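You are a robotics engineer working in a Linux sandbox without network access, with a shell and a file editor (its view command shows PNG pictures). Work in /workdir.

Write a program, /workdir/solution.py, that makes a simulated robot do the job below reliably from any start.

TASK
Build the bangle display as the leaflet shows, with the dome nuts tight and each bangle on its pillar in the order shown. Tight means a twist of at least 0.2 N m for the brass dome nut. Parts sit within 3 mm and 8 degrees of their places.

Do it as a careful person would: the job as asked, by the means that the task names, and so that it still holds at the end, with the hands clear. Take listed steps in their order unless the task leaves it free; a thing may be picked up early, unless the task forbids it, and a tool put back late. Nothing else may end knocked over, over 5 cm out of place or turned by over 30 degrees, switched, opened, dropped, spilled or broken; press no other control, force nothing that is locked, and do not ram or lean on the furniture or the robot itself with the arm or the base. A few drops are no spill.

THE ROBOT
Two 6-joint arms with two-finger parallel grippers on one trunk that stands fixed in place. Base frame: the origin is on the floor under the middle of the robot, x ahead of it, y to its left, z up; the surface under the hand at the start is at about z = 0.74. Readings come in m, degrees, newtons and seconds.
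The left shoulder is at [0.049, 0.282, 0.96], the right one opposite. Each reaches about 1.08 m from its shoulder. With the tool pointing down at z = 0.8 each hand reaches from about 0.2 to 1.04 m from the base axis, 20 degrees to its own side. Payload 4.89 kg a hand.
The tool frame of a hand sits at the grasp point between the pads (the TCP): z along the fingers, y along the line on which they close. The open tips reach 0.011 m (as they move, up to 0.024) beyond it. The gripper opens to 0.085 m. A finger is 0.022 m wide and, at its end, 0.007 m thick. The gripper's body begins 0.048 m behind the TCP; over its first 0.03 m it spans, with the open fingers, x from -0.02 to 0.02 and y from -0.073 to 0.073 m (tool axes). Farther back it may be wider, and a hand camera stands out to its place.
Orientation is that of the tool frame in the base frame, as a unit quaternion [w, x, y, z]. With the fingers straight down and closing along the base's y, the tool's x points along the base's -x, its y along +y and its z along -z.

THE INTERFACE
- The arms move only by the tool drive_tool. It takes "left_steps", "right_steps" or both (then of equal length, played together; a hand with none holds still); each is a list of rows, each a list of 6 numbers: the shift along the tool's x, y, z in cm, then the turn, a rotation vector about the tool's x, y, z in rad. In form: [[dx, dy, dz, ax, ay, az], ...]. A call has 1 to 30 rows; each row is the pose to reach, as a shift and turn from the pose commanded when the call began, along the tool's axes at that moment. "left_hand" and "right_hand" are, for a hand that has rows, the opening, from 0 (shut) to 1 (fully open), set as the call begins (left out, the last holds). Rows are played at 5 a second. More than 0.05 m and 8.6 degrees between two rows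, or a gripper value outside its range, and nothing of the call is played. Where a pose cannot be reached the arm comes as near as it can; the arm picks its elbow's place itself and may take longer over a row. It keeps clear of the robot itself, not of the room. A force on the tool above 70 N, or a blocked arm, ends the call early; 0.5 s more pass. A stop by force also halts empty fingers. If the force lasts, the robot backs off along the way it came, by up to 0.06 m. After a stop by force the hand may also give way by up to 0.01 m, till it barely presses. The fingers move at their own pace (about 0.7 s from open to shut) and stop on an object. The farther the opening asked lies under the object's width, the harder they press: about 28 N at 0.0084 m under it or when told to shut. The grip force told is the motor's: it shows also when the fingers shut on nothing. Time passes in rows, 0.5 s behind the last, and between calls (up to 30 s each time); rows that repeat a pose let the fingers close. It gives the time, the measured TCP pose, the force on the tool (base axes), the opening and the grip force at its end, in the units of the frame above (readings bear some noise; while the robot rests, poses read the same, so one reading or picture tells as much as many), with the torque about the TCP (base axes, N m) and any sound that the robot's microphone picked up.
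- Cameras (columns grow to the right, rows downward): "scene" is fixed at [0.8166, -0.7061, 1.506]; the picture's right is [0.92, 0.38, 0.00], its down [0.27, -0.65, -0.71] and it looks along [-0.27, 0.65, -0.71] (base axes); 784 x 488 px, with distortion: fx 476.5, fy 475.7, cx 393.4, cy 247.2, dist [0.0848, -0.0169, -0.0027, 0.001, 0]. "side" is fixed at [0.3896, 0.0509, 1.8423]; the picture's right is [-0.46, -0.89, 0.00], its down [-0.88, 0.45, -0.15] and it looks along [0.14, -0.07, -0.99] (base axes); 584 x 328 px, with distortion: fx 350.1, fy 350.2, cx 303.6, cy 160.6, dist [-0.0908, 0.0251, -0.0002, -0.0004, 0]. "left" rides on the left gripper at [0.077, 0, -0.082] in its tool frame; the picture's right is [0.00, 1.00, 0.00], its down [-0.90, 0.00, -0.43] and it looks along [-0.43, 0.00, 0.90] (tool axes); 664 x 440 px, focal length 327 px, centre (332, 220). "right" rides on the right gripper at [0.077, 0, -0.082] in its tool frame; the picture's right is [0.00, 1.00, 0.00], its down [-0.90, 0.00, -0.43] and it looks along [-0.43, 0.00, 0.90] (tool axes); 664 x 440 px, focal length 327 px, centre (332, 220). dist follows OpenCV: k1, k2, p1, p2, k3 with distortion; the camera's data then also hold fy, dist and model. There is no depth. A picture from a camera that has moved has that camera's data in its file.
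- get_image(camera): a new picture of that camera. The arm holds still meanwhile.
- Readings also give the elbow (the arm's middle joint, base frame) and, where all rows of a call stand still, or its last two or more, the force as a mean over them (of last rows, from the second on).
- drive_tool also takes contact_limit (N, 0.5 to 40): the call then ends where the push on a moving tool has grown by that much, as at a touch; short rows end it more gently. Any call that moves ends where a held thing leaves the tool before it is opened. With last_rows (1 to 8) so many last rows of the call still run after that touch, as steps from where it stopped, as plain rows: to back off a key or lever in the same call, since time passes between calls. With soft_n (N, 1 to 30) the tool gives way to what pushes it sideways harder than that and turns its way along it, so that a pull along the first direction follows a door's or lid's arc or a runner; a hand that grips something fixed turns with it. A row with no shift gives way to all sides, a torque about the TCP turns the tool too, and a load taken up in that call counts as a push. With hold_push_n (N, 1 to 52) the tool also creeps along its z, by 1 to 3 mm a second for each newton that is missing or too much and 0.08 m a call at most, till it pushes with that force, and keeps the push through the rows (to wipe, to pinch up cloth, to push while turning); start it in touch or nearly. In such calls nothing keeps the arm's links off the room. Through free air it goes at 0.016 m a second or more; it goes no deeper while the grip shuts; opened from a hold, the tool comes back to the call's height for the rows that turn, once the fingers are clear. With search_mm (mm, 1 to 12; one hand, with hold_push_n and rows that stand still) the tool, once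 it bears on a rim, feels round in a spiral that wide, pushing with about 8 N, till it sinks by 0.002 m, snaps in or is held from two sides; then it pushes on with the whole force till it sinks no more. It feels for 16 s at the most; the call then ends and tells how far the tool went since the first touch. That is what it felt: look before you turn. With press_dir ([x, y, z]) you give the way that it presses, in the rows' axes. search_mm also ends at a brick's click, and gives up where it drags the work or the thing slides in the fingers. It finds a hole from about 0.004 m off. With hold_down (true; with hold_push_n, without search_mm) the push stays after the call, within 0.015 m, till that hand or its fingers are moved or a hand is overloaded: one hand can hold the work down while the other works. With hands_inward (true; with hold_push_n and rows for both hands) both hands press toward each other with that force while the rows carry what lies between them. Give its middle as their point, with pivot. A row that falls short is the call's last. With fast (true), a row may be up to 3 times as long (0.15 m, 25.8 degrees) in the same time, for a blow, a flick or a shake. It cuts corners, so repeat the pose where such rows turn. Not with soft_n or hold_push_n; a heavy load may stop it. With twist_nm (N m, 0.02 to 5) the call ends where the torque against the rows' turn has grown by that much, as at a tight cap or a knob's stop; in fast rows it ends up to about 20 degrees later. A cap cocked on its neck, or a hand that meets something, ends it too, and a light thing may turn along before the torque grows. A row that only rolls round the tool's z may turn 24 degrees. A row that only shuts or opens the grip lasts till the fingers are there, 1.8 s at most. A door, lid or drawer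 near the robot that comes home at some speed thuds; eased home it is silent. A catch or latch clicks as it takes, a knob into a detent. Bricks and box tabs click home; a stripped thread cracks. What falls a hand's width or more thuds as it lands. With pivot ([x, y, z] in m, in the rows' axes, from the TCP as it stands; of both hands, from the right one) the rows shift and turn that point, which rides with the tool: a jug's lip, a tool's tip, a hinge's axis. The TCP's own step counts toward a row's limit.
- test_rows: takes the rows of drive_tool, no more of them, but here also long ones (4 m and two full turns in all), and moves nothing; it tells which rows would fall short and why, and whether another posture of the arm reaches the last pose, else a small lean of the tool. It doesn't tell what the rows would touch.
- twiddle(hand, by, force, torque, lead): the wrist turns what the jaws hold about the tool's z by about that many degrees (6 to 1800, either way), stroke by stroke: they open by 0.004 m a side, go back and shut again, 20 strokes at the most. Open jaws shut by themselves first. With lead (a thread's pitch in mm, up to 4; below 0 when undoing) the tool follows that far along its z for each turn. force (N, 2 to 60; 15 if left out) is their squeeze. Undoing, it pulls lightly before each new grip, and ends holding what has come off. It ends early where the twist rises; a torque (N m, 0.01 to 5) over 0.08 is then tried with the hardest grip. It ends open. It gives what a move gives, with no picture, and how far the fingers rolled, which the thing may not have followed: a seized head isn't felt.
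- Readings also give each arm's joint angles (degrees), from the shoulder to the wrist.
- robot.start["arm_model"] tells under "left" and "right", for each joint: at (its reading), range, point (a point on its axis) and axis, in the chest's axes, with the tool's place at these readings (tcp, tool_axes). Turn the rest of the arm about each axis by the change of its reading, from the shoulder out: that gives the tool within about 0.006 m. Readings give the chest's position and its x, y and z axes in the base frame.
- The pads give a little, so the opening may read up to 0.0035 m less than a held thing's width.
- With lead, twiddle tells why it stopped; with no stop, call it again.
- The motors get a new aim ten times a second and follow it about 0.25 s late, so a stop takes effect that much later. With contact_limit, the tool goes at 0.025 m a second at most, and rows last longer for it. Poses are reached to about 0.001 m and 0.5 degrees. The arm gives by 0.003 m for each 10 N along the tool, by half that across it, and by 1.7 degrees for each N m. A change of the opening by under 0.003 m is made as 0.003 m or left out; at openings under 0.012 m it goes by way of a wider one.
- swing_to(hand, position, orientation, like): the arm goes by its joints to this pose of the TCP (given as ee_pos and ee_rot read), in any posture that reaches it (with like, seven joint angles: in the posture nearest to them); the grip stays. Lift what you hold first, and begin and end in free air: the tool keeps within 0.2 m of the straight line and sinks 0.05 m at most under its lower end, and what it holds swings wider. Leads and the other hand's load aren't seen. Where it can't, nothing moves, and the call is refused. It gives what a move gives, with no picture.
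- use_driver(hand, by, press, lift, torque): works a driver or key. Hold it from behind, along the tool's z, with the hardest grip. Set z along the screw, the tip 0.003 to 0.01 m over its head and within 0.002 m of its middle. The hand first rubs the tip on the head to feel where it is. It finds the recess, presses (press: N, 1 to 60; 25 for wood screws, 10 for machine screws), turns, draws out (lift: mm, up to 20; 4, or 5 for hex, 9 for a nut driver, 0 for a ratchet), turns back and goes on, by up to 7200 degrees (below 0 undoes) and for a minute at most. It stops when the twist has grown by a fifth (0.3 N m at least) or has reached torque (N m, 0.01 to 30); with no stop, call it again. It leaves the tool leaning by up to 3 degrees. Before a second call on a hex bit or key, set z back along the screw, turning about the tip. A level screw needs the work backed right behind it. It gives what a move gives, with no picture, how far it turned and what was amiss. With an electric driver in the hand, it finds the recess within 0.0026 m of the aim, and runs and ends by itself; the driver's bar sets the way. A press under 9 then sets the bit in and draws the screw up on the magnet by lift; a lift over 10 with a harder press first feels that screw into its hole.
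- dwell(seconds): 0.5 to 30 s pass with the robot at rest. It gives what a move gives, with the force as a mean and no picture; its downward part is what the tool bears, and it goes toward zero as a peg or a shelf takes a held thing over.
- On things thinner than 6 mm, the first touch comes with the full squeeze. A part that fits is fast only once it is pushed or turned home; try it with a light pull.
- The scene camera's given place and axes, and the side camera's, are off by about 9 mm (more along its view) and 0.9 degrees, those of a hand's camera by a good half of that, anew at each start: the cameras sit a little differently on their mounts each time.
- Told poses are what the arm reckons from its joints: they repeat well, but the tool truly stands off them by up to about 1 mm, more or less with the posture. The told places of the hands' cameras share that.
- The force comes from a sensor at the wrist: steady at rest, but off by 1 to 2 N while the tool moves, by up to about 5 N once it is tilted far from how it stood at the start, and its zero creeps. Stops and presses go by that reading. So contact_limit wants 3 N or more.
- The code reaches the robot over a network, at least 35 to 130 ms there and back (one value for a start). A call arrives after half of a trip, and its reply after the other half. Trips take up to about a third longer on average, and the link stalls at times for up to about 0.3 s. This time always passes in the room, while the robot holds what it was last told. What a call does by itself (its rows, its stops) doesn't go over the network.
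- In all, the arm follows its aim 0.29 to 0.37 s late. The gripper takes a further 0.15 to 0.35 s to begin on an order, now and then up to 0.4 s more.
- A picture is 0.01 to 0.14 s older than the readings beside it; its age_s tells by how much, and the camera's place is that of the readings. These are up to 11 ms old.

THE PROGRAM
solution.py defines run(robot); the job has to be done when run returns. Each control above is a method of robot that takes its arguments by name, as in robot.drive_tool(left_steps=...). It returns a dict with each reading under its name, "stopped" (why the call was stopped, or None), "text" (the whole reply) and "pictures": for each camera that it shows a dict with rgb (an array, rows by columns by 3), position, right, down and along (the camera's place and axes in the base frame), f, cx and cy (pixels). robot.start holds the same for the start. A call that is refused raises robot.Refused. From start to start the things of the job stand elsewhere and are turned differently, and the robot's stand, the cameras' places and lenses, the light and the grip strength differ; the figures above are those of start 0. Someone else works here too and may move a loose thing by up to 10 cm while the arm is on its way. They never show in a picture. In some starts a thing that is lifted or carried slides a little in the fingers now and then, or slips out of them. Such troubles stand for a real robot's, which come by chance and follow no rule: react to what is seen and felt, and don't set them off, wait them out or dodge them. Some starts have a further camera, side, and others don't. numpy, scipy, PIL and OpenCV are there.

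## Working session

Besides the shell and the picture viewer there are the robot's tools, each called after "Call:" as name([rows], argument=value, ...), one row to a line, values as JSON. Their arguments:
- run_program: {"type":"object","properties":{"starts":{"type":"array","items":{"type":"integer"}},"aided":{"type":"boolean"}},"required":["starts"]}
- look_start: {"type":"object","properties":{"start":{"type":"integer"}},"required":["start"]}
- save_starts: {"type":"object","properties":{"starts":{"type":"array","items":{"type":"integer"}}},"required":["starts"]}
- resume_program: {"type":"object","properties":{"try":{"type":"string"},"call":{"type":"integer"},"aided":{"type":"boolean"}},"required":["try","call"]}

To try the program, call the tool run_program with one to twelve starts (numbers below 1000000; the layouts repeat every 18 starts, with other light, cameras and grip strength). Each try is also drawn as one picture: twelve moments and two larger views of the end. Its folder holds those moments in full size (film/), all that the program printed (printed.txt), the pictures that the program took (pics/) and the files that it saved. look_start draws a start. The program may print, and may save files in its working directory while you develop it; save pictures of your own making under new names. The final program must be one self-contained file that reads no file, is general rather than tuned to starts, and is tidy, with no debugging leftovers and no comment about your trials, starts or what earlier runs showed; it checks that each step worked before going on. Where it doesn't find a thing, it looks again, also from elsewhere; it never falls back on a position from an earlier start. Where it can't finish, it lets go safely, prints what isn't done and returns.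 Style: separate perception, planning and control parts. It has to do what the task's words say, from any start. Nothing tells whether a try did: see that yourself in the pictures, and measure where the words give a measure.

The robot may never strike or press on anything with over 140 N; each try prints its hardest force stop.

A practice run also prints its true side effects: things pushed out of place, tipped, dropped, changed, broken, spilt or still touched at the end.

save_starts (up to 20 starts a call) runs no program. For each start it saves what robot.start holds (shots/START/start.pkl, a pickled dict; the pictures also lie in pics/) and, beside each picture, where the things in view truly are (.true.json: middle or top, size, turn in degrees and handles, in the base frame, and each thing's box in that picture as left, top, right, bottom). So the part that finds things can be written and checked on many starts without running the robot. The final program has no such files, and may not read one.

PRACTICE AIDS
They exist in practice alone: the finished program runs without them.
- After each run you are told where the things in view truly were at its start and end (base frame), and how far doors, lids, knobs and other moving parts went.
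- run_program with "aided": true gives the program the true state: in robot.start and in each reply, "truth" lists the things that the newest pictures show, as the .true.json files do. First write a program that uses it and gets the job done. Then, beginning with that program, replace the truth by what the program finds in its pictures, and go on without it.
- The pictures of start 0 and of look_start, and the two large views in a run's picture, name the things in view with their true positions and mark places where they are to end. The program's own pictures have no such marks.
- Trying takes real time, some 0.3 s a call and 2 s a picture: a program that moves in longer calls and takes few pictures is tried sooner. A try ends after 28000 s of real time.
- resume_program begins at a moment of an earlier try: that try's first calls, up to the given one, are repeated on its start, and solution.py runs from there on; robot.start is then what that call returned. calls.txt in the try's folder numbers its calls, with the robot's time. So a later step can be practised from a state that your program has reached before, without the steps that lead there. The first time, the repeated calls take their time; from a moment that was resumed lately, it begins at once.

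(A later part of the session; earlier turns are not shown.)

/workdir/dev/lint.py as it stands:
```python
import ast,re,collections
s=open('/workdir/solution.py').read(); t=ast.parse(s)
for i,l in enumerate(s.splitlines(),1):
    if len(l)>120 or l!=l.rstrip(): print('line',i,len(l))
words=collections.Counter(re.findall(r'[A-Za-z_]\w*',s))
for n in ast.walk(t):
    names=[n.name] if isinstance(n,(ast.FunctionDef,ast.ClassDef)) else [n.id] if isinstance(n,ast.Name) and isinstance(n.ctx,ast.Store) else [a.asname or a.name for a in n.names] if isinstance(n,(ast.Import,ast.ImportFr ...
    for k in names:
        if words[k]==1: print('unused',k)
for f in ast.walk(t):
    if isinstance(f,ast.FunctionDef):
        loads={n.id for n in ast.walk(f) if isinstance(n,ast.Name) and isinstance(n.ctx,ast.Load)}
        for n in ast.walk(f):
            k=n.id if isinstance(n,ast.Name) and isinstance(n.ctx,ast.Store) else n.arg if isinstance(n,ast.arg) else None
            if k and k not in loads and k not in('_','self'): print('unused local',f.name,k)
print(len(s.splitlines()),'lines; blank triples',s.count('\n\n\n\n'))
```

Call:
run_program(starts=[124,125,126,127,128,129,130,131,132,133,134,135])

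```text
start 124: the program ran to its end; ended at 1201 s after 563 calls; force stops 0; side effects: none; picture: runs/037_start124/film.png
truly, at the start (base frame, m): oak display base middle [0.696, -0.127, 0.789], turned -93.0 degrees; cream velvet pillar middle [0.555, -0.193, 0.771], turned -25.0 degrees; cream velvet pillar middle [0.771, -0.331, 0.771], turned -3.0 degrees; cream velvet pillar middle [0.565, -0.316, 0.771], turned 53.0 degrees; black display bangle middle [0.992, 0.18, 0.745], turned 136.0 degrees; tan display bangle middle [0.878, -0.379, 0.745], turned 1.0 degrees; red display bangle middle [0.552, 0.169, 0.745], turned 30.0 degrees; brown studded display bangle middle [0.561, -0.456, 0.745], turned -123.0 degrees; pink glitter display bangle middle [0.811, 0.162, 0.745], turned -20.0 degrees; silver glitter display bangle middle [0.795, 0.269, 0.745], turned -71.0 degrees; blue display bangle middle [0.697, 0.121, 0.745], turned -5.0 degrees; green display bangle middle [0.664, 0.311, 0.745], turned -35.0 degrees; purple display bangle middle [0.776, -0.429, 0.745], turned 149.0 degrees; black sign post middle [0.87, -0.163, 0.827], turned -104.0 degrees; black sign post middle [0.857, -0.215, 0.827], turned -104.0 degrees; header sign middle [0.862, -0.042, 0.765], turned 63.0 degrees
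truly, at the end (base frame, m): oak display base middle [0.694, -0.128, 0.789], turned -93.0 degrees; cream velvet pillar middle [0.682, -0.028, 0.793], turned -27.0 degrees; cream velvet pillar middle [0.674, -0.227, 0.793], turned 1.0 degrees; cream velvet pillar middle [0.678, -0.128, 0.793], turned 85.0 degrees; black display bangle middle [0.684, -0.028, 0.767], turned 148.0 degrees; tan display bangle middle [0.683, -0.03, 0.778], turned 178.0 degrees; red display bangle middle [0.683, -0.028, 0.789], turned -156.0 degrees; brown studded display bangle middle [0.679, -0.129, 0.767], turned 151.0 degrees; pink glitter display bangle middle [0.68, -0.126, 0.778], turned 175.0 degrees; silver glitter display bangle middle [0.678, -0.128, 0.789], turned -159.0 degrees; blue display bangle middle [0.673, -0.227, 0.767], turned 154.0 degrees; green display bangle middle [0.674, -0.227, 0.778], turned 179.0 degrees; purple display bangle middle [0.675, -0.226, 0.789], turned -157.0 degrees; black sign post middle [0.743, -0.08, 0.83], turned -106.0 degrees; black sign post middle [0.738, -0.18, 0.829], turned -106.0 degrees; header sign middle [0.741, -0.13, 0.922], turned 87.0 degrees
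Trying again: the pillar is not between the fingers.
Trying again: the pillar is not where it was.

start 125: the program ran to its end; ended at 1218 s after 566 calls; force stops 0; side effects: none; picture: runs/037_start125/film.png
truly, at the start (base frame, m): oak display base middle [0.65, 0.041, 0.789], turned -87.0 degrees; cream velvet pillar middle [0.503, -0.034, 0.771], turned -60.0 degrees; cream velvet pillar middle [0.66, -0.19, 0.771], turned 51.0 degrees; cream velvet pillar middle [0.934, -0.302, 0.771], turned -81.0 degrees; black display bangle middle [0.834, 0.324, 0.745], turned -88.0 degrees; tan display bangle middle [0.836, -0.223, 0.745], turned 43.0 degrees; red display bangle middle [0.703, 0.431, 0.745], turned 154.0 degrees; brown studded display bangle middle [0.592, -0.294, 0.745], turned 16.0 degrees; pink glitter display bangle middle [0.828, 0.171, 0.745], turned 26.0 degrees; silver glitter display bangle middle [0.812, 0.478, 0.745], turned 168.0 degrees; blue display bangle middle [0.472, 0.244, 0.745], turned 20.0 degrees; green display bangle middle [0.589, 0.435, 0.745], turned 96.0 degrees; purple display bangle middle [0.708, -0.322, 0.745], turned 135.0 degrees; black sign post middle [0.826, -0.033, 0.827], turned -62.0 degrees; black sign post middle [0.851, -0.081, 0.827], turned -62.0 degrees; header sign middle [0.756, 0.107, 0.765], turned 90.0 degrees
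truly, at the end (base frame, m): oak display base middle [0.649, 0.041, 0.789], turned -87.0 degrees; cream velvet pillar middle [0.628, 0.14, 0.793], turned -58.0 degrees; cream velvet pillar middle [0.633, 0.04, 0.793], turned 53.0 degrees; cream velvet pillar middle [0.638, -0.06, 0.793], turned -78.0 degrees; black display bangle middle [0.627, 0.14, 0.767], turned 155.0 degrees; tan display bangle middle [0.628, 0.139, 0.778], turned -177.0 degrees; red display bangle middle [0.628, 0.14, 0.789], turned -152.0 degrees; brown studded display bangle middle [0.633, 0.04, 0.767], turned 158.0 degrees; pink glitter display bangle middle [0.632, 0.041, 0.778], turned -178.0 degrees; silver glitter display bangle middle [0.632, 0.04, 0.789], turned -150.0 degrees; blue display bangle middle [0.638, -0.058, 0.767], turned 158.0 degrees; green display bangle middle [0.638, -0.06, 0.778], turned -178.0 degrees; purple display bangle middle [0.638, -0.06, 0.789], turned -152.0 degrees; black sign post middle [0.692, 0.093, 0.829], turned -67.0 degrees; black sign post middle [0.698, -0.007, 0.829], turned -66.0 degrees; header sign middle [0.695, 0.044, 0.922], turned 93.0 degrees

start 126: the program ran to its end; ended at 1325 s after 610 calls; force stops 0; side effects: none; picture: runs/037_start126/film.png
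truly, at the start (base frame, m): oak display base middle [0.62, 0.019, 0.789], turned -93.0 degrees; cream velvet pillar middle [0.485, -0.192, 0.771], turned -142.0 degrees; cream velvet pillar middle [0.592, -0.232, 0.771], turned -173.0 degrees; cream velvet pillar middle [0.826, -0.171, 0.771], turned -76.0 degrees; black display bangle middle [0.718, 0.373, 0.745], turned -136.0 degrees; tan display bangle middle [0.71, -0.265, 0.745], turned -170.0 degrees; red display bangle middle [0.426, 0.157, 0.745], turned -115.0 degrees; brown studded display bangle middle [0.529, -0.335, 0.745], turned -123.0 degrees; pink glitter display bangle middle [0.755, 0.26, 0.745], turned -108.0 degrees; silver glitter display bangle middle [0.578, 0.382, 0.745], turned 6.0 degrees; blue display bangle middle [0.576, 0.261, 0.745], turned -149.0 degrees; green display bangle middle [0.444, 0.397, 0.745], turned 158.0 degrees; purple display bangle middle [0.636, -0.37, 0.745], turned -75.0 degrees; black sign post middle [0.752, -0.109, 0.827], turned -108.0 degrees; black sign post middle [0.735, -0.16, 0.827], turned -108.0 degrees; header sign middle [0.777, 0.073, 0.765], turned 131.0 degrees
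truly, at the end (base frame, m): oak display base middle [0.618, 0.018, 0.789], turned -93.0 degrees; cream velvet pillar middle [0.602, 0.018, 0.793], turned -146.0 degrees; cream velvet pillar middle [0.596, -0.081, 0.793], turned -176.0 degrees; cream velvet pillar middle [0.608, 0.118, 0.793], turned -80.0 degrees; black display bangle middle [0.608, 0.119, 0.767], turned 149.0 degrees; tan display bangle middle [0.609, 0.118, 0.778], turned 178.0 degrees; red display bangle middle [0.607, 0.119, 0.789], turned -160.0 degrees; brown studded display bangle middle [0.603, 0.017, 0.767], turned 153.0 degrees; pink glitter display bangle middle [0.602, 0.019, 0.778], turned 177.0 degrees; silver glitter display bangle middle [0.602, 0.019, 0.789], turned -159.0 degrees; blue display bangle middle [0.596, -0.081, 0.767], turned 153.0 degrees; green display bangle middle [0.595, -0.082, 0.778], turned 178.0 degrees; purple display bangle middle [0.597, -0.081, 0.789], turned -159.0 degrees; black sign post middle [0.667, 0.065, 0.829], turned -67.0 degrees; black sign post middle [0.661, -0.035, 0.829], turned -104.0 degrees; header sign middle [0.664, 0.015, 0.922], turned 87.0 degrees
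Trying again: the dome nut is not between the fingers.
Trying again: the dome nut is not where it was.

start 127: the program ran to its end; ended at 1291 s after 583 calls; force stops 0; side effects: none; picture: runs/037_start127/film.png
truly, at the start (base frame, m): oak display base middle [0.612, 0.02, 0.789], turned -90.0 degrees; cream velvet pillar middle [0.57, -0.393, 0.771], turned 171.0 degrees; cream velvet pillar middle [0.759, -0.204, 0.771], turned -94.0 degrees; cream velvet pillar middle [0.684, -0.208, 0.771], turned 76.0 degrees; black display bangle middle [0.797, 0.295, 0.745], turned 146.0 degrees; tan display bangle middle [0.794, -0.314, 0.745], turned -2.0 degrees; red display bangle middle [0.467, 0.261, 0.745], turned 18.0 degrees; brown studded display bangle middle [0.504, -0.279, 0.745], turned -47.0 degrees; pink glitter display bangle middle [0.668, 0.25, 0.745], turned 91.0 degrees; silver glitter display bangle middle [0.576, 0.368, 0.745], turned -64.0 degrees; blue display bangle middle [0.564, 0.243, 0.745], turned -95.0 degrees; green display bangle middle [0.464, 0.388, 0.745], turned -82.0 degrees; purple display bangle middle [0.463, -0.098, 0.745], turned 14.0 degrees; black sign post middle [0.734, -0.004, 0.827], turned -97.0 degrees; black sign post middle [0.727, -0.058, 0.827], turned -97.0 degrees; header sign middle [0.807, 0.036, 0.765], turned 97.0 degrees
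truly, at the end (base frame, m): oak display base middle [0.609, 0.02, 0.789], turned -91.0 degrees; cream velvet pillar middle [0.592, -0.08, 0.793], turned 171.0 degrees; cream velvet pillar middle [0.594, 0.12, 0.793], turned -95.0 degrees; cream velvet pillar middle [0.593, 0.02, 0.793], turned 75.0 degrees; black display bangle middle [0.595, 0.119, 0.767], turned 155.0 degrees; tan display bangle middle [0.593, 0.12, 0.778], turned 178.0 degrees; red display bangle middle [0.596, 0.12, 0.789], turned -156.0 degrees; brown studded display bangle middle [0.591, 0.02, 0.767], turned 156.0 degrees; pink glitter display bangle middle [0.595, 0.02, 0.778], turned 179.0 degrees; silver glitter display bangle middle [0.594, 0.02, 0.789], turned -156.0 degrees; blue display bangle middle [0.593, -0.08, 0.767], turned 152.0 degrees; green display bangle middle [0.594, -0.081, 0.778], turned 179.0 degrees; purple display bangle middle [0.592, -0.08, 0.789], turned -155.0 degrees; black sign post middle [0.656, 0.069, 0.829], turned -97.0 degrees; black sign post middle [0.655, -0.031, 0.829], turned -100.0 degrees; header sign middle [0.656, 0.02, 0.922], turned 89.0 degrees
Trying again: the dome nut slipped out of the fingers.

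start 128: the program ran to its end; ended at 1373 s after 642 calls; force stops 0; side effects: none; picture: runs/037_start128/film.png
truly, at the start (base frame, m): oak display base middle [0.616, -0.09, 0.789], turned -89.0 degrees; cream velvet pillar middle [0.699, -0.336, 0.771], turned -101.0 degrees; cream velvet pillar middle [0.475, -0.268, 0.771], turned 144.0 degrees; cream velvet pillar middle [0.901, -0.241, 0.771], turned -13.0 degrees; black display bangle middle [0.757, 0.26, 0.745], turned -179.0 degrees; tan display bangle middle [0.8, -0.453, 0.745], turned -28.0 degrees; red display bangle middle [0.5, 0.156, 0.745], turned 165.0 degrees; brown studded display bangle middle [0.575, -0.469, 0.745], turned 57.0 degrees; pink glitter display bangle middle [0.787, 0.159, 0.745], turned -90.0 degrees; silver glitter display bangle middle [0.601, 0.281, 0.745], turned 1.0 degrees; blue display bangle middle [0.618, 0.15, 0.745], turned 29.0 degrees; green display bangle middle [0.474, 0.249, 0.745], turned 89.0 degrees; purple display bangle middle [0.589, -0.325, 0.745], turned -61.0 degrees; black sign post middle [0.75, -0.155, 0.827], turned -86.0 degrees; black sign post middle [0.754, -0.209, 0.827], turned -86.0 degrees; header sign middle [0.767, 0.01, 0.765], turned -118.0 degrees
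truly, at the end (base frame, m): oak display base middle [0.616, -0.09, 0.789], turned -89.0 degrees; cream velvet pillar middle [0.603, -0.19, 0.793], turned -100.0 degrees; cream velvet pillar middle [0.6, -0.092, 0.793], turned 145.0 degrees; cream velvet pillar middle [0.597, 0.008, 0.793], turned -50.0 degrees; black display bangle middle [0.597, 0.008, 0.767], turned 157.0 degrees; tan display bangle middle [0.598, 0.008, 0.778], turned -179.0 degrees; red display bangle middle [0.597, 0.008, 0.789], turned -152.0 degrees; brown studded display bangle middle [0.6, -0.091, 0.767], turned 158.0 degrees; pink glitter display bangle middle [0.6, -0.091, 0.778], turned 180.0 degrees; silver glitter display bangle middle [0.599, -0.093, 0.789], turned -159.0 degrees; blue display bangle middle [0.602, -0.191, 0.767], turned 157.0 degrees; green display bangle middle [0.603, -0.191, 0.778], turned -180.0 degrees; purple display bangle middle [0.603, -0.191, 0.789], turned -154.0 degrees; black sign post middle [0.661, -0.04, 0.829], turned -77.0 degrees; black sign post middle [0.663, -0.139, 0.829], turned -84.0 degrees; header sign middle [0.662, -0.089, 0.922], turned -89.0 degrees
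Trying again: the pillar slipped out of the fingers.

start 129: the program ran to its end; ended at 1247 s after 564 calls; force stops 0; side effects: none; picture: runs/037_start129/film.png
truly, at the start (base frame, m): oak display base middle [0.712, -0.08, 0.789], turned -90.0 degrees; cream velvet pillar middle [0.542, -0.2, 0.771], turned -87.0 degrees; cream velvet pillar middle [0.696, -0.324, 0.771], turned -103.0 degrees; cream velvet pillar middle [0.828, -0.31, 0.771], turned 92.0 degrees; black display bangle middle [0.904, 0.232, 0.745], turned 21.0 degrees; tan display bangle middle [0.895, -0.436, 0.745], turned 35.0 degrees; red display bangle middle [0.554, 0.042, 0.745], turned 40.0 degrees; brown studded display bangle middle [0.574, -0.283, 0.745], turned 169.0 degrees; pink glitter display bangle middle [0.758, 0.148, 0.745], turned 138.0 degrees; silver glitter display bangle middle [0.681, 0.259, 0.745], turned -69.0 degrees; blue display bangle middle [0.602, 0.14, 0.745], turned -3.0 degrees; green display bangle middle [0.573, 0.27, 0.745], turned 121.0 degrees; purple display bangle middle [0.611, -0.423, 0.745], turned 122.0 degrees; black sign post middle [0.875, -0.18, 0.827], turned -78.0 degrees; black sign post middle [0.887, -0.233, 0.827], turned -78.0 degrees; header sign middle [0.86, 0.044, 0.765], turned 107.0 degrees
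truly, at the end (base frame, m): oak display base middle [0.711, -0.081, 0.789], turned -90.0 degrees; cream velvet pillar middle [0.695, 0.019, 0.793], turned -87.0 degrees; cream velvet pillar middle [0.695, -0.181, 0.793], turned -104.0 degrees; cream velvet pillar middle [0.695, -0.082, 0.793], turned 98.0 degrees; black display bangle middle [0.695, 0.02, 0.767], turned 153.0 degrees; tan display bangle middle [0.695, 0.018, 0.778], turned -178.0 degrees; red display bangle middle [0.695, 0.018, 0.789], turned -154.0 degrees; brown studded display bangle middle [0.696, -0.081, 0.767], turned 152.0 degrees; pink glitter display bangle middle [0.695, -0.082, 0.778], turned -179.0 degrees; silver glitter display bangle middle [0.694, -0.081, 0.789], turned -157.0 degrees; blue display bangle middle [0.696, -0.181, 0.767], turned 158.0 degrees; green display bangle middle [0.696, -0.181, 0.778], turned 179.0 degrees; purple display bangle middle [0.694, -0.181, 0.789], turned -154.0 degrees; black sign post middle [0.757, -0.031, 0.829], turned -77.0 degrees; black sign post middle [0.757, -0.131, 0.829], turned -77.0 degrees; header sign middle [0.757, -0.081, 0.922], turned 90.0 degrees
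Trying again: the pillar slipped out of the fingers.

start 130: the program ran to its end; ended at 1229 s after 635 calls; force stops 0; side effects: none; picture: runs/037_start130/film.png
truly, at the start (base frame, m): oak display base middle [0.711, -0.021, 0.789], turned -90.0 degrees; cream velvet pillar middle [0.594, -0.22, 0.771], turned 65.0 degrees; cream velvet pillar middle [0.748, -0.255, 0.771], turned -118.0 degrees; cream velvet pillar middle [0.93, -0.353, 0.771], turned 140.0 degrees; black display bangle middle [0.85, 0.07, 0.745], turned -166.0 degrees; tan display bangle middle [0.832, -0.413, 0.745], turned -133.0 degrees; red display bangle middle [0.561, 0.27, 0.745], turned -39.0 degrees; brown studded display bangle middle [0.592, -0.397, 0.745], turned 81.0 degrees; pink glitter display bangle middle [0.876, 0.238, 0.745], turned -100.0 degrees; silver glitter display bangle middle [0.74, 0.337, 0.745], turned -117.0 degrees; blue display bangle middle [0.712, 0.203, 0.745], turned -35.0 degrees; green display bangle middle [0.565, 0.113, 0.745], turned -119.0 degrees; purple display bangle middle [0.701, -0.392, 0.745], turned 138.0 degrees; black sign post middle [0.842, -0.142, 0.827], turned -95.0 degrees; black sign post middle [0.838, -0.196, 0.827], turned -95.0 degrees; header sign middle [0.914, -0.146, 0.765], turned 79.0 degrees
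truly, at the end (base frame, m): oak display base middle [0.709, -0.02, 0.789], turned -90.0 degrees; cream velvet pillar middle [0.692, 0.08, 0.793], turned 66.0 degrees; cream velvet pillar middle [0.692, -0.02, 0.793], turned -118.0 degrees; cream velvet pillar middle [0.693, -0.12, 0.793], turned 140.0 degrees; black display bangle middle [0.693, 0.079, 0.767], turned 157.0 degrees; tan display bangle middle [0.692, 0.08, 0.778], turned 179.0 degrees; red display bangle middle [0.693, 0.08, 0.789], turned -156.0 degrees; brown studded display bangle middle [0.692, -0.02, 0.767], turned 158.0 degrees; pink glitter display bangle middle [0.695, -0.02, 0.778], turned -179.0 degrees; silver glitter display bangle middle [0.694, -0.02, 0.789], turned -154.0 degrees; blue display bangle middle [0.694, -0.12, 0.767], turned 158.0 degrees; green display bangle middle [0.694, -0.12, 0.778], turned -178.0 degrees; purple display bangle middle [0.693, -0.119, 0.789], turned -154.0 degrees; black sign post middle [0.755, 0.03, 0.829], turned -95.0 degrees; black sign post middle [0.755, -0.07, 0.829], turned -94.0 degrees; header sign middle [0.754, -0.019, 0.922], turned 90.0 degrees

start 131: the program ran to its end; ended at 1174 s after 546 calls; force stops 0; side effects: none; picture: runs/037_start131/film.png
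truly, at the start (base frame, m): oak display base middle [0.588, 0.025, 0.789], turned -89.0 degrees; cream velvet pillar middle [0.782, -0.199, 0.771], turned 127.0 degrees; cream velvet pillar middle [0.644, -0.233, 0.771], turned 129.0 degrees; cream velvet pillar middle [0.565, -0.376, 0.771], turned -162.0 degrees; black display bangle middle [0.846, 0.333, 0.745], turned 176.0 degrees; tan display bangle middle [0.725, -0.372, 0.745], turned 178.0 degrees; red display bangle middle [0.473, 0.245, 0.745], turned 152.0 degrees; brown studded display bangle middle [0.456, -0.244, 0.745], turned -22.0 degrees; pink glitter display bangle middle [0.742, 0.257, 0.745], turned 28.0 degrees; silver glitter display bangle middle [0.663, 0.388, 0.745], turned -83.0 degrees; blue display bangle middle [0.603, 0.256, 0.745], turned -113.0 degrees; green display bangle middle [0.528, 0.37, 0.745], turned -138.0 degrees; purple display bangle middle [0.453, -0.06, 0.745], turned 14.0 degrees; black sign post middle [0.745, -0.048, 0.827], turned -79.0 degrees; black sign post middle [0.756, -0.101, 0.827], turned -79.0 degrees; header sign middle [0.783, 0.076, 0.765], turned -73.0 degrees
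truly, at the end (base frame, m): oak display base middle [0.587, 0.024, 0.789], turned -89.0 degrees; cream velvet pillar middle [0.57, 0.125, 0.793], turned 127.0 degrees; cream velvet pillar middle [0.571, 0.025, 0.793], turned 129.0 degrees; cream velvet pillar middle [0.572, -0.075, 0.793], turned -162.0 degrees; black display bangle middle [0.57, 0.123, 0.767], turned 158.0 degrees; tan display bangle middle [0.571, 0.125, 0.778], turned -179.0 degrees; red display bangle middle [0.57, 0.125, 0.789], turned -154.0 degrees; brown studded display bangle middle [0.572, 0.024, 0.767], turned 153.0 degrees; pink glitter display bangle middle [0.573, 0.025, 0.778], turned 180.0 degrees; silver glitter display bangle middle [0.571, 0.024, 0.789], turned -155.0 degrees; blue display bangle middle [0.572, -0.076, 0.767], turned 158.0 degrees; green display bangle middle [0.572, -0.075, 0.778], turned 179.0 degrees; purple display bangle middle [0.572, -0.077, 0.789], turned -155.0 degrees; black sign post middle [0.633, 0.075, 0.829], turned -78.0 degrees; black sign post middle [0.634, -0.025, 0.83], turned -78.0 degrees; header sign middle [0.633, 0.024, 0.922], turned -89.0 degrees

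start 132: the program ran to its end; ended at 1311 s after 611 calls; force stops 0; side effects: none; picture: runs/037_start132/film.png
truly, at the start (base frame, m): oak display base middle [0.607, 0.155, 0.789], turned -87.0 degrees; cream velvet pillar middle [0.493, -0.109, 0.771], turned 178.0 degrees; cream velvet pillar middle [0.586, -0.091, 0.771], turned -117.0 degrees; cream velvet pillar middle [0.825, -0.187, 0.771], turned 99.0 degrees; black display bangle middle [0.884, 0.419, 0.745], turned 134.0 degrees; tan display bangle middle [0.724, -0.278, 0.745], turned 140.0 degrees; red display bangle middle [0.443, 0.284, 0.745], turned 41.0 degrees; brown studded display bangle middle [0.608, -0.213, 0.745], turned 22.0 degrees; pink glitter display bangle middle [0.758, 0.333, 0.745], turned -30.0 degrees; silver glitter display bangle middle [0.591, 0.483, 0.745], turned 27.0 degrees; blue display bangle middle [0.661, 0.371, 0.745], turned 92.0 degrees; green display bangle middle [0.478, 0.474, 0.745], turned -55.0 degrees; purple display bangle middle [0.722, -0.116, 0.745], turned -119.0 degrees; black sign post middle [0.729, 0.025, 0.827], turned -98.0 degrees; black sign post middle [0.721, -0.029, 0.827], turned -98.0 degrees; header sign middle [0.751, 0.148, 0.765], turned -111.0 degrees
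truly, at the end (base frame, m): oak display base middle [0.605, 0.155, 0.789], turned -87.0 degrees; cream velvet pillar middle [0.588, 0.155, 0.793], turned -178.0 degrees; cream velvet pillar middle [0.583, 0.254, 0.793], turned -114.0 degrees; cream velvet pillar middle [0.595, 0.054, 0.793], turned 102.0 degrees; black display bangle middle [0.584, 0.254, 0.767], turned 159.0 degrees; tan display bangle middle [0.584, 0.255, 0.778], turned -179.0 degrees; red display bangle middle [0.584, 0.253, 0.789], turned -150.0 degrees; brown studded display bangle middle [0.589, 0.154, 0.767], turned 158.0 degrees; pink glitter display bangle middle [0.589, 0.155, 0.778], turned -178.0 degrees; silver glitter display bangle middle [0.589, 0.155, 0.789], turned -153.0 degrees; blue display bangle middle [0.595, 0.055, 0.767], turned 158.0 degrees; green display bangle middle [0.595, 0.054, 0.778], turned -178.0 degrees; purple display bangle middle [0.596, 0.054, 0.789], turned -152.0 degrees; black sign post middle [0.649, 0.208, 0.829], turned -95.0 degrees; black sign post middle [0.654, 0.108, 0.829], turned -96.0 degrees; header sign middle [0.651, 0.157, 0.922], turned -87.0 degrees

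start 133: the program ran to its end; ended at 1224 s after 603 calls; force stops 0; side effects: none; picture: runs/037_start133/film.png
truly, at the start (base frame, m): oak display base middle [0.624, 0.12, 0.789], turned -89.0 degrees; cream velvet pillar middle [0.492, 0.016, 0.771], turned -180.0 degrees; cream velvet pillar middle [0.726, -0.156, 0.771], turned -97.0 degrees; cream velvet pillar middle [0.804, 0.142, 0.771], turned -177.0 degrees; black display bangle middle [0.852, 0.464, 0.745], turned 79.0 degrees; tan display bangle middle [0.826, -0.268, 0.745], turned 141.0 degrees; red display bangle middle [0.486, 0.291, 0.745], turned -82.0 degrees; brown studded display bangle middle [0.478, -0.216, 0.745], turned -175.0 degrees; pink glitter display bangle middle [0.733, 0.399, 0.745], turned -9.0 degrees; silver glitter display bangle middle [0.582, 0.479, 0.745], turned 55.0 degrees; blue display bangle middle [0.596, 0.344, 0.745], turned -117.0 degrees; green display bangle middle [0.468, 0.405, 0.745], turned 15.0 degrees; purple display bangle middle [0.629, -0.23, 0.745], turned -55.0 degrees; black sign post middle [0.76, 0.049, 0.827], turned -74.0 degrees; black sign post middle [0.775, -0.003, 0.827], turned -74.0 degrees; header sign middle [0.726, 0.175, 0.765], turned -86.0 degrees
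truly, at the end (base frame, m): oak display base middle [0.622, 0.121, 0.789], turned -90.0 degrees; cream velvet pillar middle [0.607, 0.121, 0.793], turned -180.0 degrees; cream velvet pillar middle [0.606, 0.022, 0.793], turned -98.0 degrees; cream velvet pillar middle [0.607, 0.22, 0.793], turned -177.0 degrees; black display bangle middle [0.608, 0.221, 0.767], turned 155.0 degrees; tan display bangle middle [0.607, 0.222, 0.778], turned -178.0 degrees; red display bangle middle [0.609, 0.221, 0.789], turned -156.0 degrees; brown studded display bangle middle [0.608, 0.12, 0.767], turned 156.0 degrees; pink glitter display bangle middle [0.607, 0.121, 0.778], turned 178.0 degrees; silver glitter display bangle middle [0.607, 0.12, 0.789], turned -156.0 degrees; blue display bangle middle [0.607, 0.021, 0.767], turned 154.0 degrees; green display bangle middle [0.607, 0.021, 0.778], turned -179.0 degrees; purple display bangle middle [0.607, 0.021, 0.789], turned -156.0 degrees; black sign post middle [0.669, 0.171, 0.829], turned -73.0 degrees; black sign post middle [0.669, 0.071, 0.829], turned -73.0 degrees; header sign middle [0.669, 0.121, 0.922], turned -90.0 degrees
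Trying again: the header sign slipped out of the fingers.

start 134: the program ran to its end; ended at 1273 s after 565 calls; force stops 0; side effects: none; picture: runs/037_start134/film.png
truly, at the start (base frame, m): oak display base middle [0.762, -0.03, 0.789], turned -90.0 degrees; cream velvet pillar middle [0.607, -0.207, 0.771], turned -108.0 degrees; cream velvet pillar middle [0.898, -0.251, 0.771], turned 71.0 degrees; cream velvet pillar middle [0.809, -0.27, 0.771], turned -173.0 degrees; black display bangle middle [0.923, 0.304, 0.745], turned 50.0 degrees; tan display bangle middle [0.967, -0.361, 0.745], turned -38.0 degrees; red display bangle middle [0.758, 0.194, 0.745], turned -37.0 degrees; brown studded display bangle middle [0.659, -0.448, 0.745], turned 88.0 degrees; pink glitter display bangle middle [0.865, 0.198, 0.745], turned 93.0 degrees; silver glitter display bangle middle [0.616, 0.238, 0.745], turned -131.0 degrees; blue display bangle middle [0.813, 0.315, 0.745], turned -16.0 degrees; green display bangle middle [0.609, 0.121, 0.745], turned -54.0 degrees; purple display bangle middle [0.712, -0.291, 0.745], turned 46.0 degrees; black sign post middle [0.905, -0.122, 0.827], turned -72.0 degrees; black sign post middle [0.922, -0.173, 0.827], turned -72.0 degrees; header sign middle [0.953, 0.125, 0.765], turned 80.0 degrees
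truly, at the end (base frame, m): oak display base middle [0.759, -0.03, 0.789], turned -91.0 degrees; cream velvet pillar middle [0.743, 0.07, 0.793], turned -108.0 degrees; cream velvet pillar middle [0.742, -0.03, 0.793], turned 72.0 degrees; cream velvet pillar middle [0.741, -0.13, 0.793], turned -173.0 degrees; black display bangle middle [0.745, 0.07, 0.767], turned 156.0 degrees; tan display bangle middle [0.744, 0.07, 0.778], turned 177.0 degrees; red display bangle middle [0.745, 0.07, 0.789], turned -156.0 degrees; brown studded display bangle middle [0.743, -0.029, 0.767], turned 153.0 degrees; pink glitter display bangle middle [0.745, -0.029, 0.778], turned 177.0 degrees; silver glitter display bangle middle [0.744, -0.03, 0.789], turned -156.0 degrees; blue display bangle middle [0.742, -0.13, 0.767], turned 153.0 degrees; green display bangle middle [0.74, -0.129, 0.778], turned 177.0 degrees; purple display bangle middle [0.741, -0.128, 0.789], turned -156.0 degrees; black sign post middle [0.806, 0.019, 0.829], turned -87.0 degrees; black sign post middle [0.804, -0.08, 0.829], turned -72.0 degrees; header sign middle [0.805, -0.031, 0.922], turned 89.0 degrees

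start 135: the program ran to its end; ended at 1290 s after 669 calls; force stops 0; side effects: none; picture: runs/037_start135/film.png
truly, at the start (base frame, m): oak display base middle [0.649, -0.125, 0.789], turned -83.0 degrees; cream velvet pillar middle [0.509, -0.29, 0.771], turned -20.0 degrees; cream velvet pillar middle [0.842, -0.245, 0.771], turned 130.0 degrees; cream velvet pillar middle [0.499, -0.19, 0.771], turned 65.0 degrees; black display bangle middle [0.619, 0.195, 0.745], turned 89.0 degrees; tan display bangle middle [0.738, -0.401, 0.745], turned 117.0 degrees; red display bangle middle [0.518, 0.119, 0.745], turned 64.0 degrees; brown studded display bangle middle [0.513, -0.432, 0.745], turned -20.0 degrees; pink glitter display bangle middle [0.858, 0.176, 0.745], turned -97.0 degrees; silver glitter display bangle middle [0.727, 0.327, 0.745], turned -61.0 degrees; blue display bangle middle [0.76, 0.192, 0.745], turned 91.0 degrees; green display bangle middle [0.604, 0.327, 0.745], turned -32.0 degrees; purple display bangle middle [0.626, -0.399, 0.745], turned 145.0 degrees; black sign post middle [0.79, -0.082, 0.827], turned -81.0 degrees; black sign post middle [0.798, -0.135, 0.827], turned -81.0 degrees; header sign middle [0.701, 0.092, 0.765], turned -166.0 degrees
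truly, at the end (base frame, m): oak display base middle [0.645, -0.125, 0.789], turned -84.0 degrees; cream velvet pillar middle [0.638, -0.226, 0.793], turned -16.0 degrees; cream velvet pillar middle [0.628, -0.126, 0.793], turned 129.0 degrees; cream velvet pillar middle [0.618, -0.027, 0.793], turned 63.0 degrees; black display bangle middle [0.62, -0.027, 0.767], turned 160.0 degrees; tan display bangle middle [0.619, -0.027, 0.778], turned -175.0 degrees; red display bangle middle [0.62, -0.026, 0.789], turned -149.0 degrees; brown studded display bangle middle [0.628, -0.127, 0.767], turned 162.0 degrees; pink glitter display bangle middle [0.63, -0.127, 0.778], turned -174.0 degrees; silver glitter display bangle middle [0.629, -0.126, 0.789], turned -151.0 degrees; blue display bangle middle [0.64, -0.225, 0.767], turned 160.0 degrees; green display bangle middle [0.639, -0.225, 0.778], turned -174.0 degrees; purple display bangle middle [0.638, -0.225, 0.789], turned -150.0 degrees; black sign post middle [0.685, -0.071, 0.829], turned -83.0 degrees; black sign post middle [0.695, -0.17, 0.829], turned -84.0 degrees; header sign middle [0.691, -0.12, 0.922], turned 96.0 degrees
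Trying again: the pillar slipped out of the fingers.
```

```bash
cd /workdir; cmp solution.py runs/037_start135/solution.py && echo same-as-run; cat src/?_*.py | cmp - solution.py && echo same-as-src; ls runs/037_start135; grep -n -E "open\(|import |pickle|truth|imwrite|print\(" solution.py; cat dev/bang.py | head -20
```

```text
same-as-run
same-as-src
calls.txt
film
film.png
pics
printed.txt
solution.py
7:import itertools
8:from dataclasses import dataclass, replace
10:import cv2
11:import numpy as np
12:from scipy.ndimage import uniform_filter
13:from scipy.spatial.transform import Rotation
761:    """How a part that seems to be at a guess may in truth lie."""
1457:                print(f"Trying again: {trouble}.")
1622:            print(f"While setting the {part.name} down: {trouble}.")
1824:        print(f"Stopped: {trouble}. Not done: {', '.join(words for words, _, _ in steps)}.")
1828:        print(f"The hands could not be parked: {trouble}.")
import sys,glob,re,os
sys.path.insert(0,'/workdir/dev')
import wrap, numpy as np
LAY={'black':(0,0),'brown':(0,1),'blue':(0,2),'tan':(1,0),'pink':(1,1),'green':(1,2),'red':(2,0),'silver':(2,1),'purple':(2,2)}
W=lambda a:(a+180)%360-180
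for run in sorted(glob.glob(f'/workdir/runs/{sys.argv[1]}*')):
    L=wrap.read_log(run+'/log.pkl'); hist={}; base=None; pil=[]
    for n,(nm,kw,r) in enumerate(L):
        T=r.get('truth') or []
        for t in T:
            if 'base' in t['name']: base=t
        for t in T:
            if 'bangle' in t['name'] and base:
                c=t['name'].split()[0]; lv,st=LAY[c]
                a=np.radians(base['yaw']); R=np.array([[np.cos(a),-np.sin(a)],[np.sin(a),np.cos(a)]])
                d=R.T@(np.array(t['centre'][:2])-base['centre'][:2])-[(st-1)*0.1,-0.0165]
                if np.linalg.norm(d)<0.01 and abs(t['centre'][2]-0.7675-0.011*lv)<0.004:
                    s=(tuple(t['centre'][:2]),t['yaw'])
                    h=hist.setdefault(c,[])
                    if not h or h[-1][0]!=s: h.append((s,n,np.round(d*1000,1),W(t['yaw']-base['yaw']-(-115+25*lv))))
```

View /workdir/runs/037_start133/film.png

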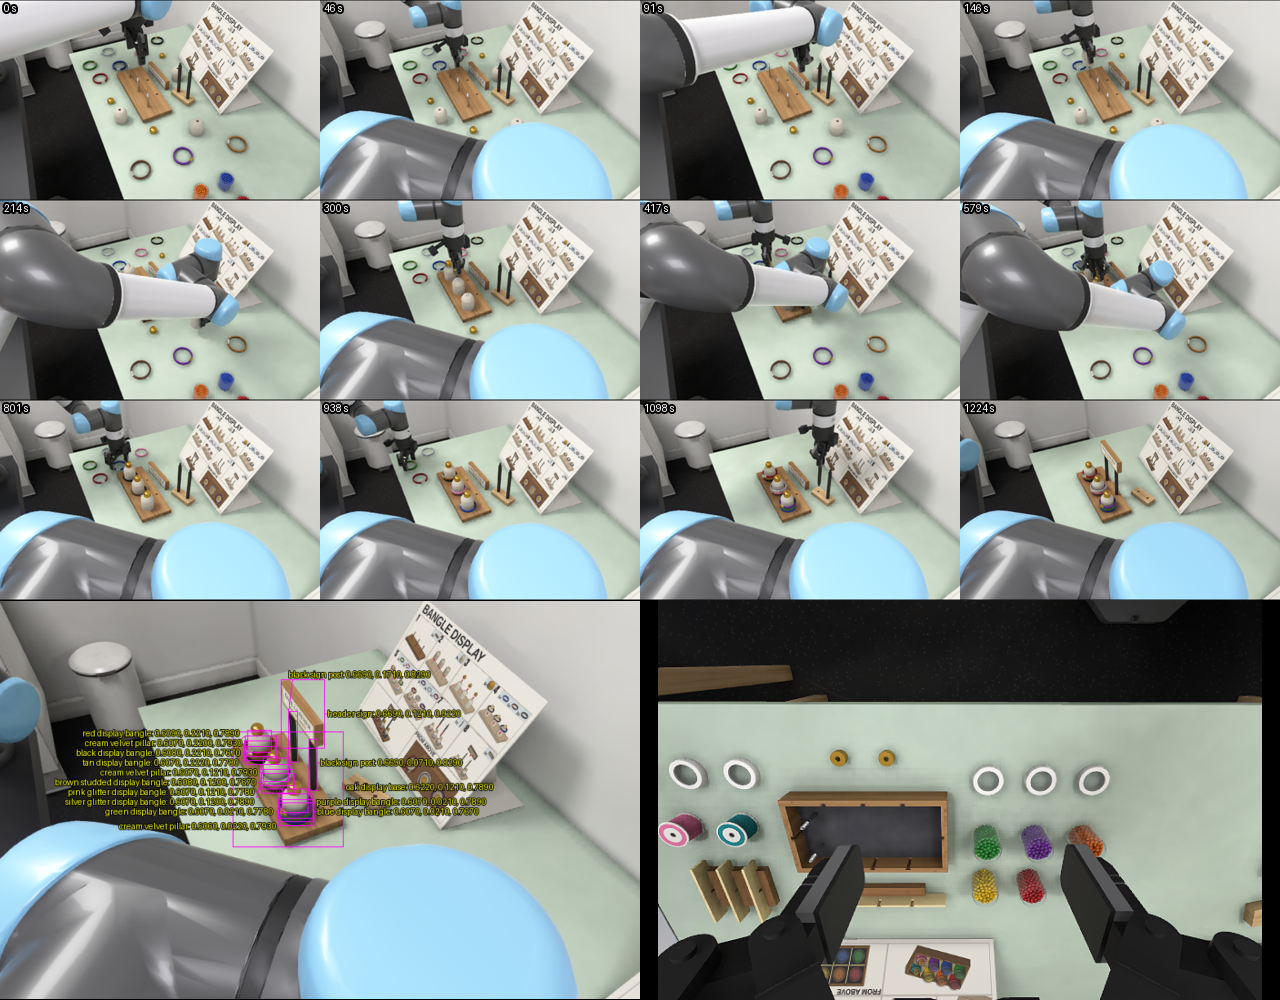

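```bash
cd /workdir && cat src/?_*.py | cmp - solution.py && echo same_as_src; ls dev/src_037 | head; (cat dev/src_037/?_*.py 2>/dev/null || cat dev/src_037) | cmp - solution.py && echo same_as_037; python3 -m py_compile solution.py && echo compiles; python3 dev/lint.py; wc -l solution.py; grep -nE "open\(|pickle|truth|\.true|np\.load|imread|imwrite" solution.py
```

```text
same_as_src
__pycache__
a_head.py
b_shapes.py
c_view.py
d_fit.py
e_find.py
e_scene.py
f_plan.py
g_arm.py
h_job.py
same_as_037
compiles
1828 lines; blank triples 0
1828 solution.py
761:    """How a part that seems to be at a guess may in truth lie."""
```

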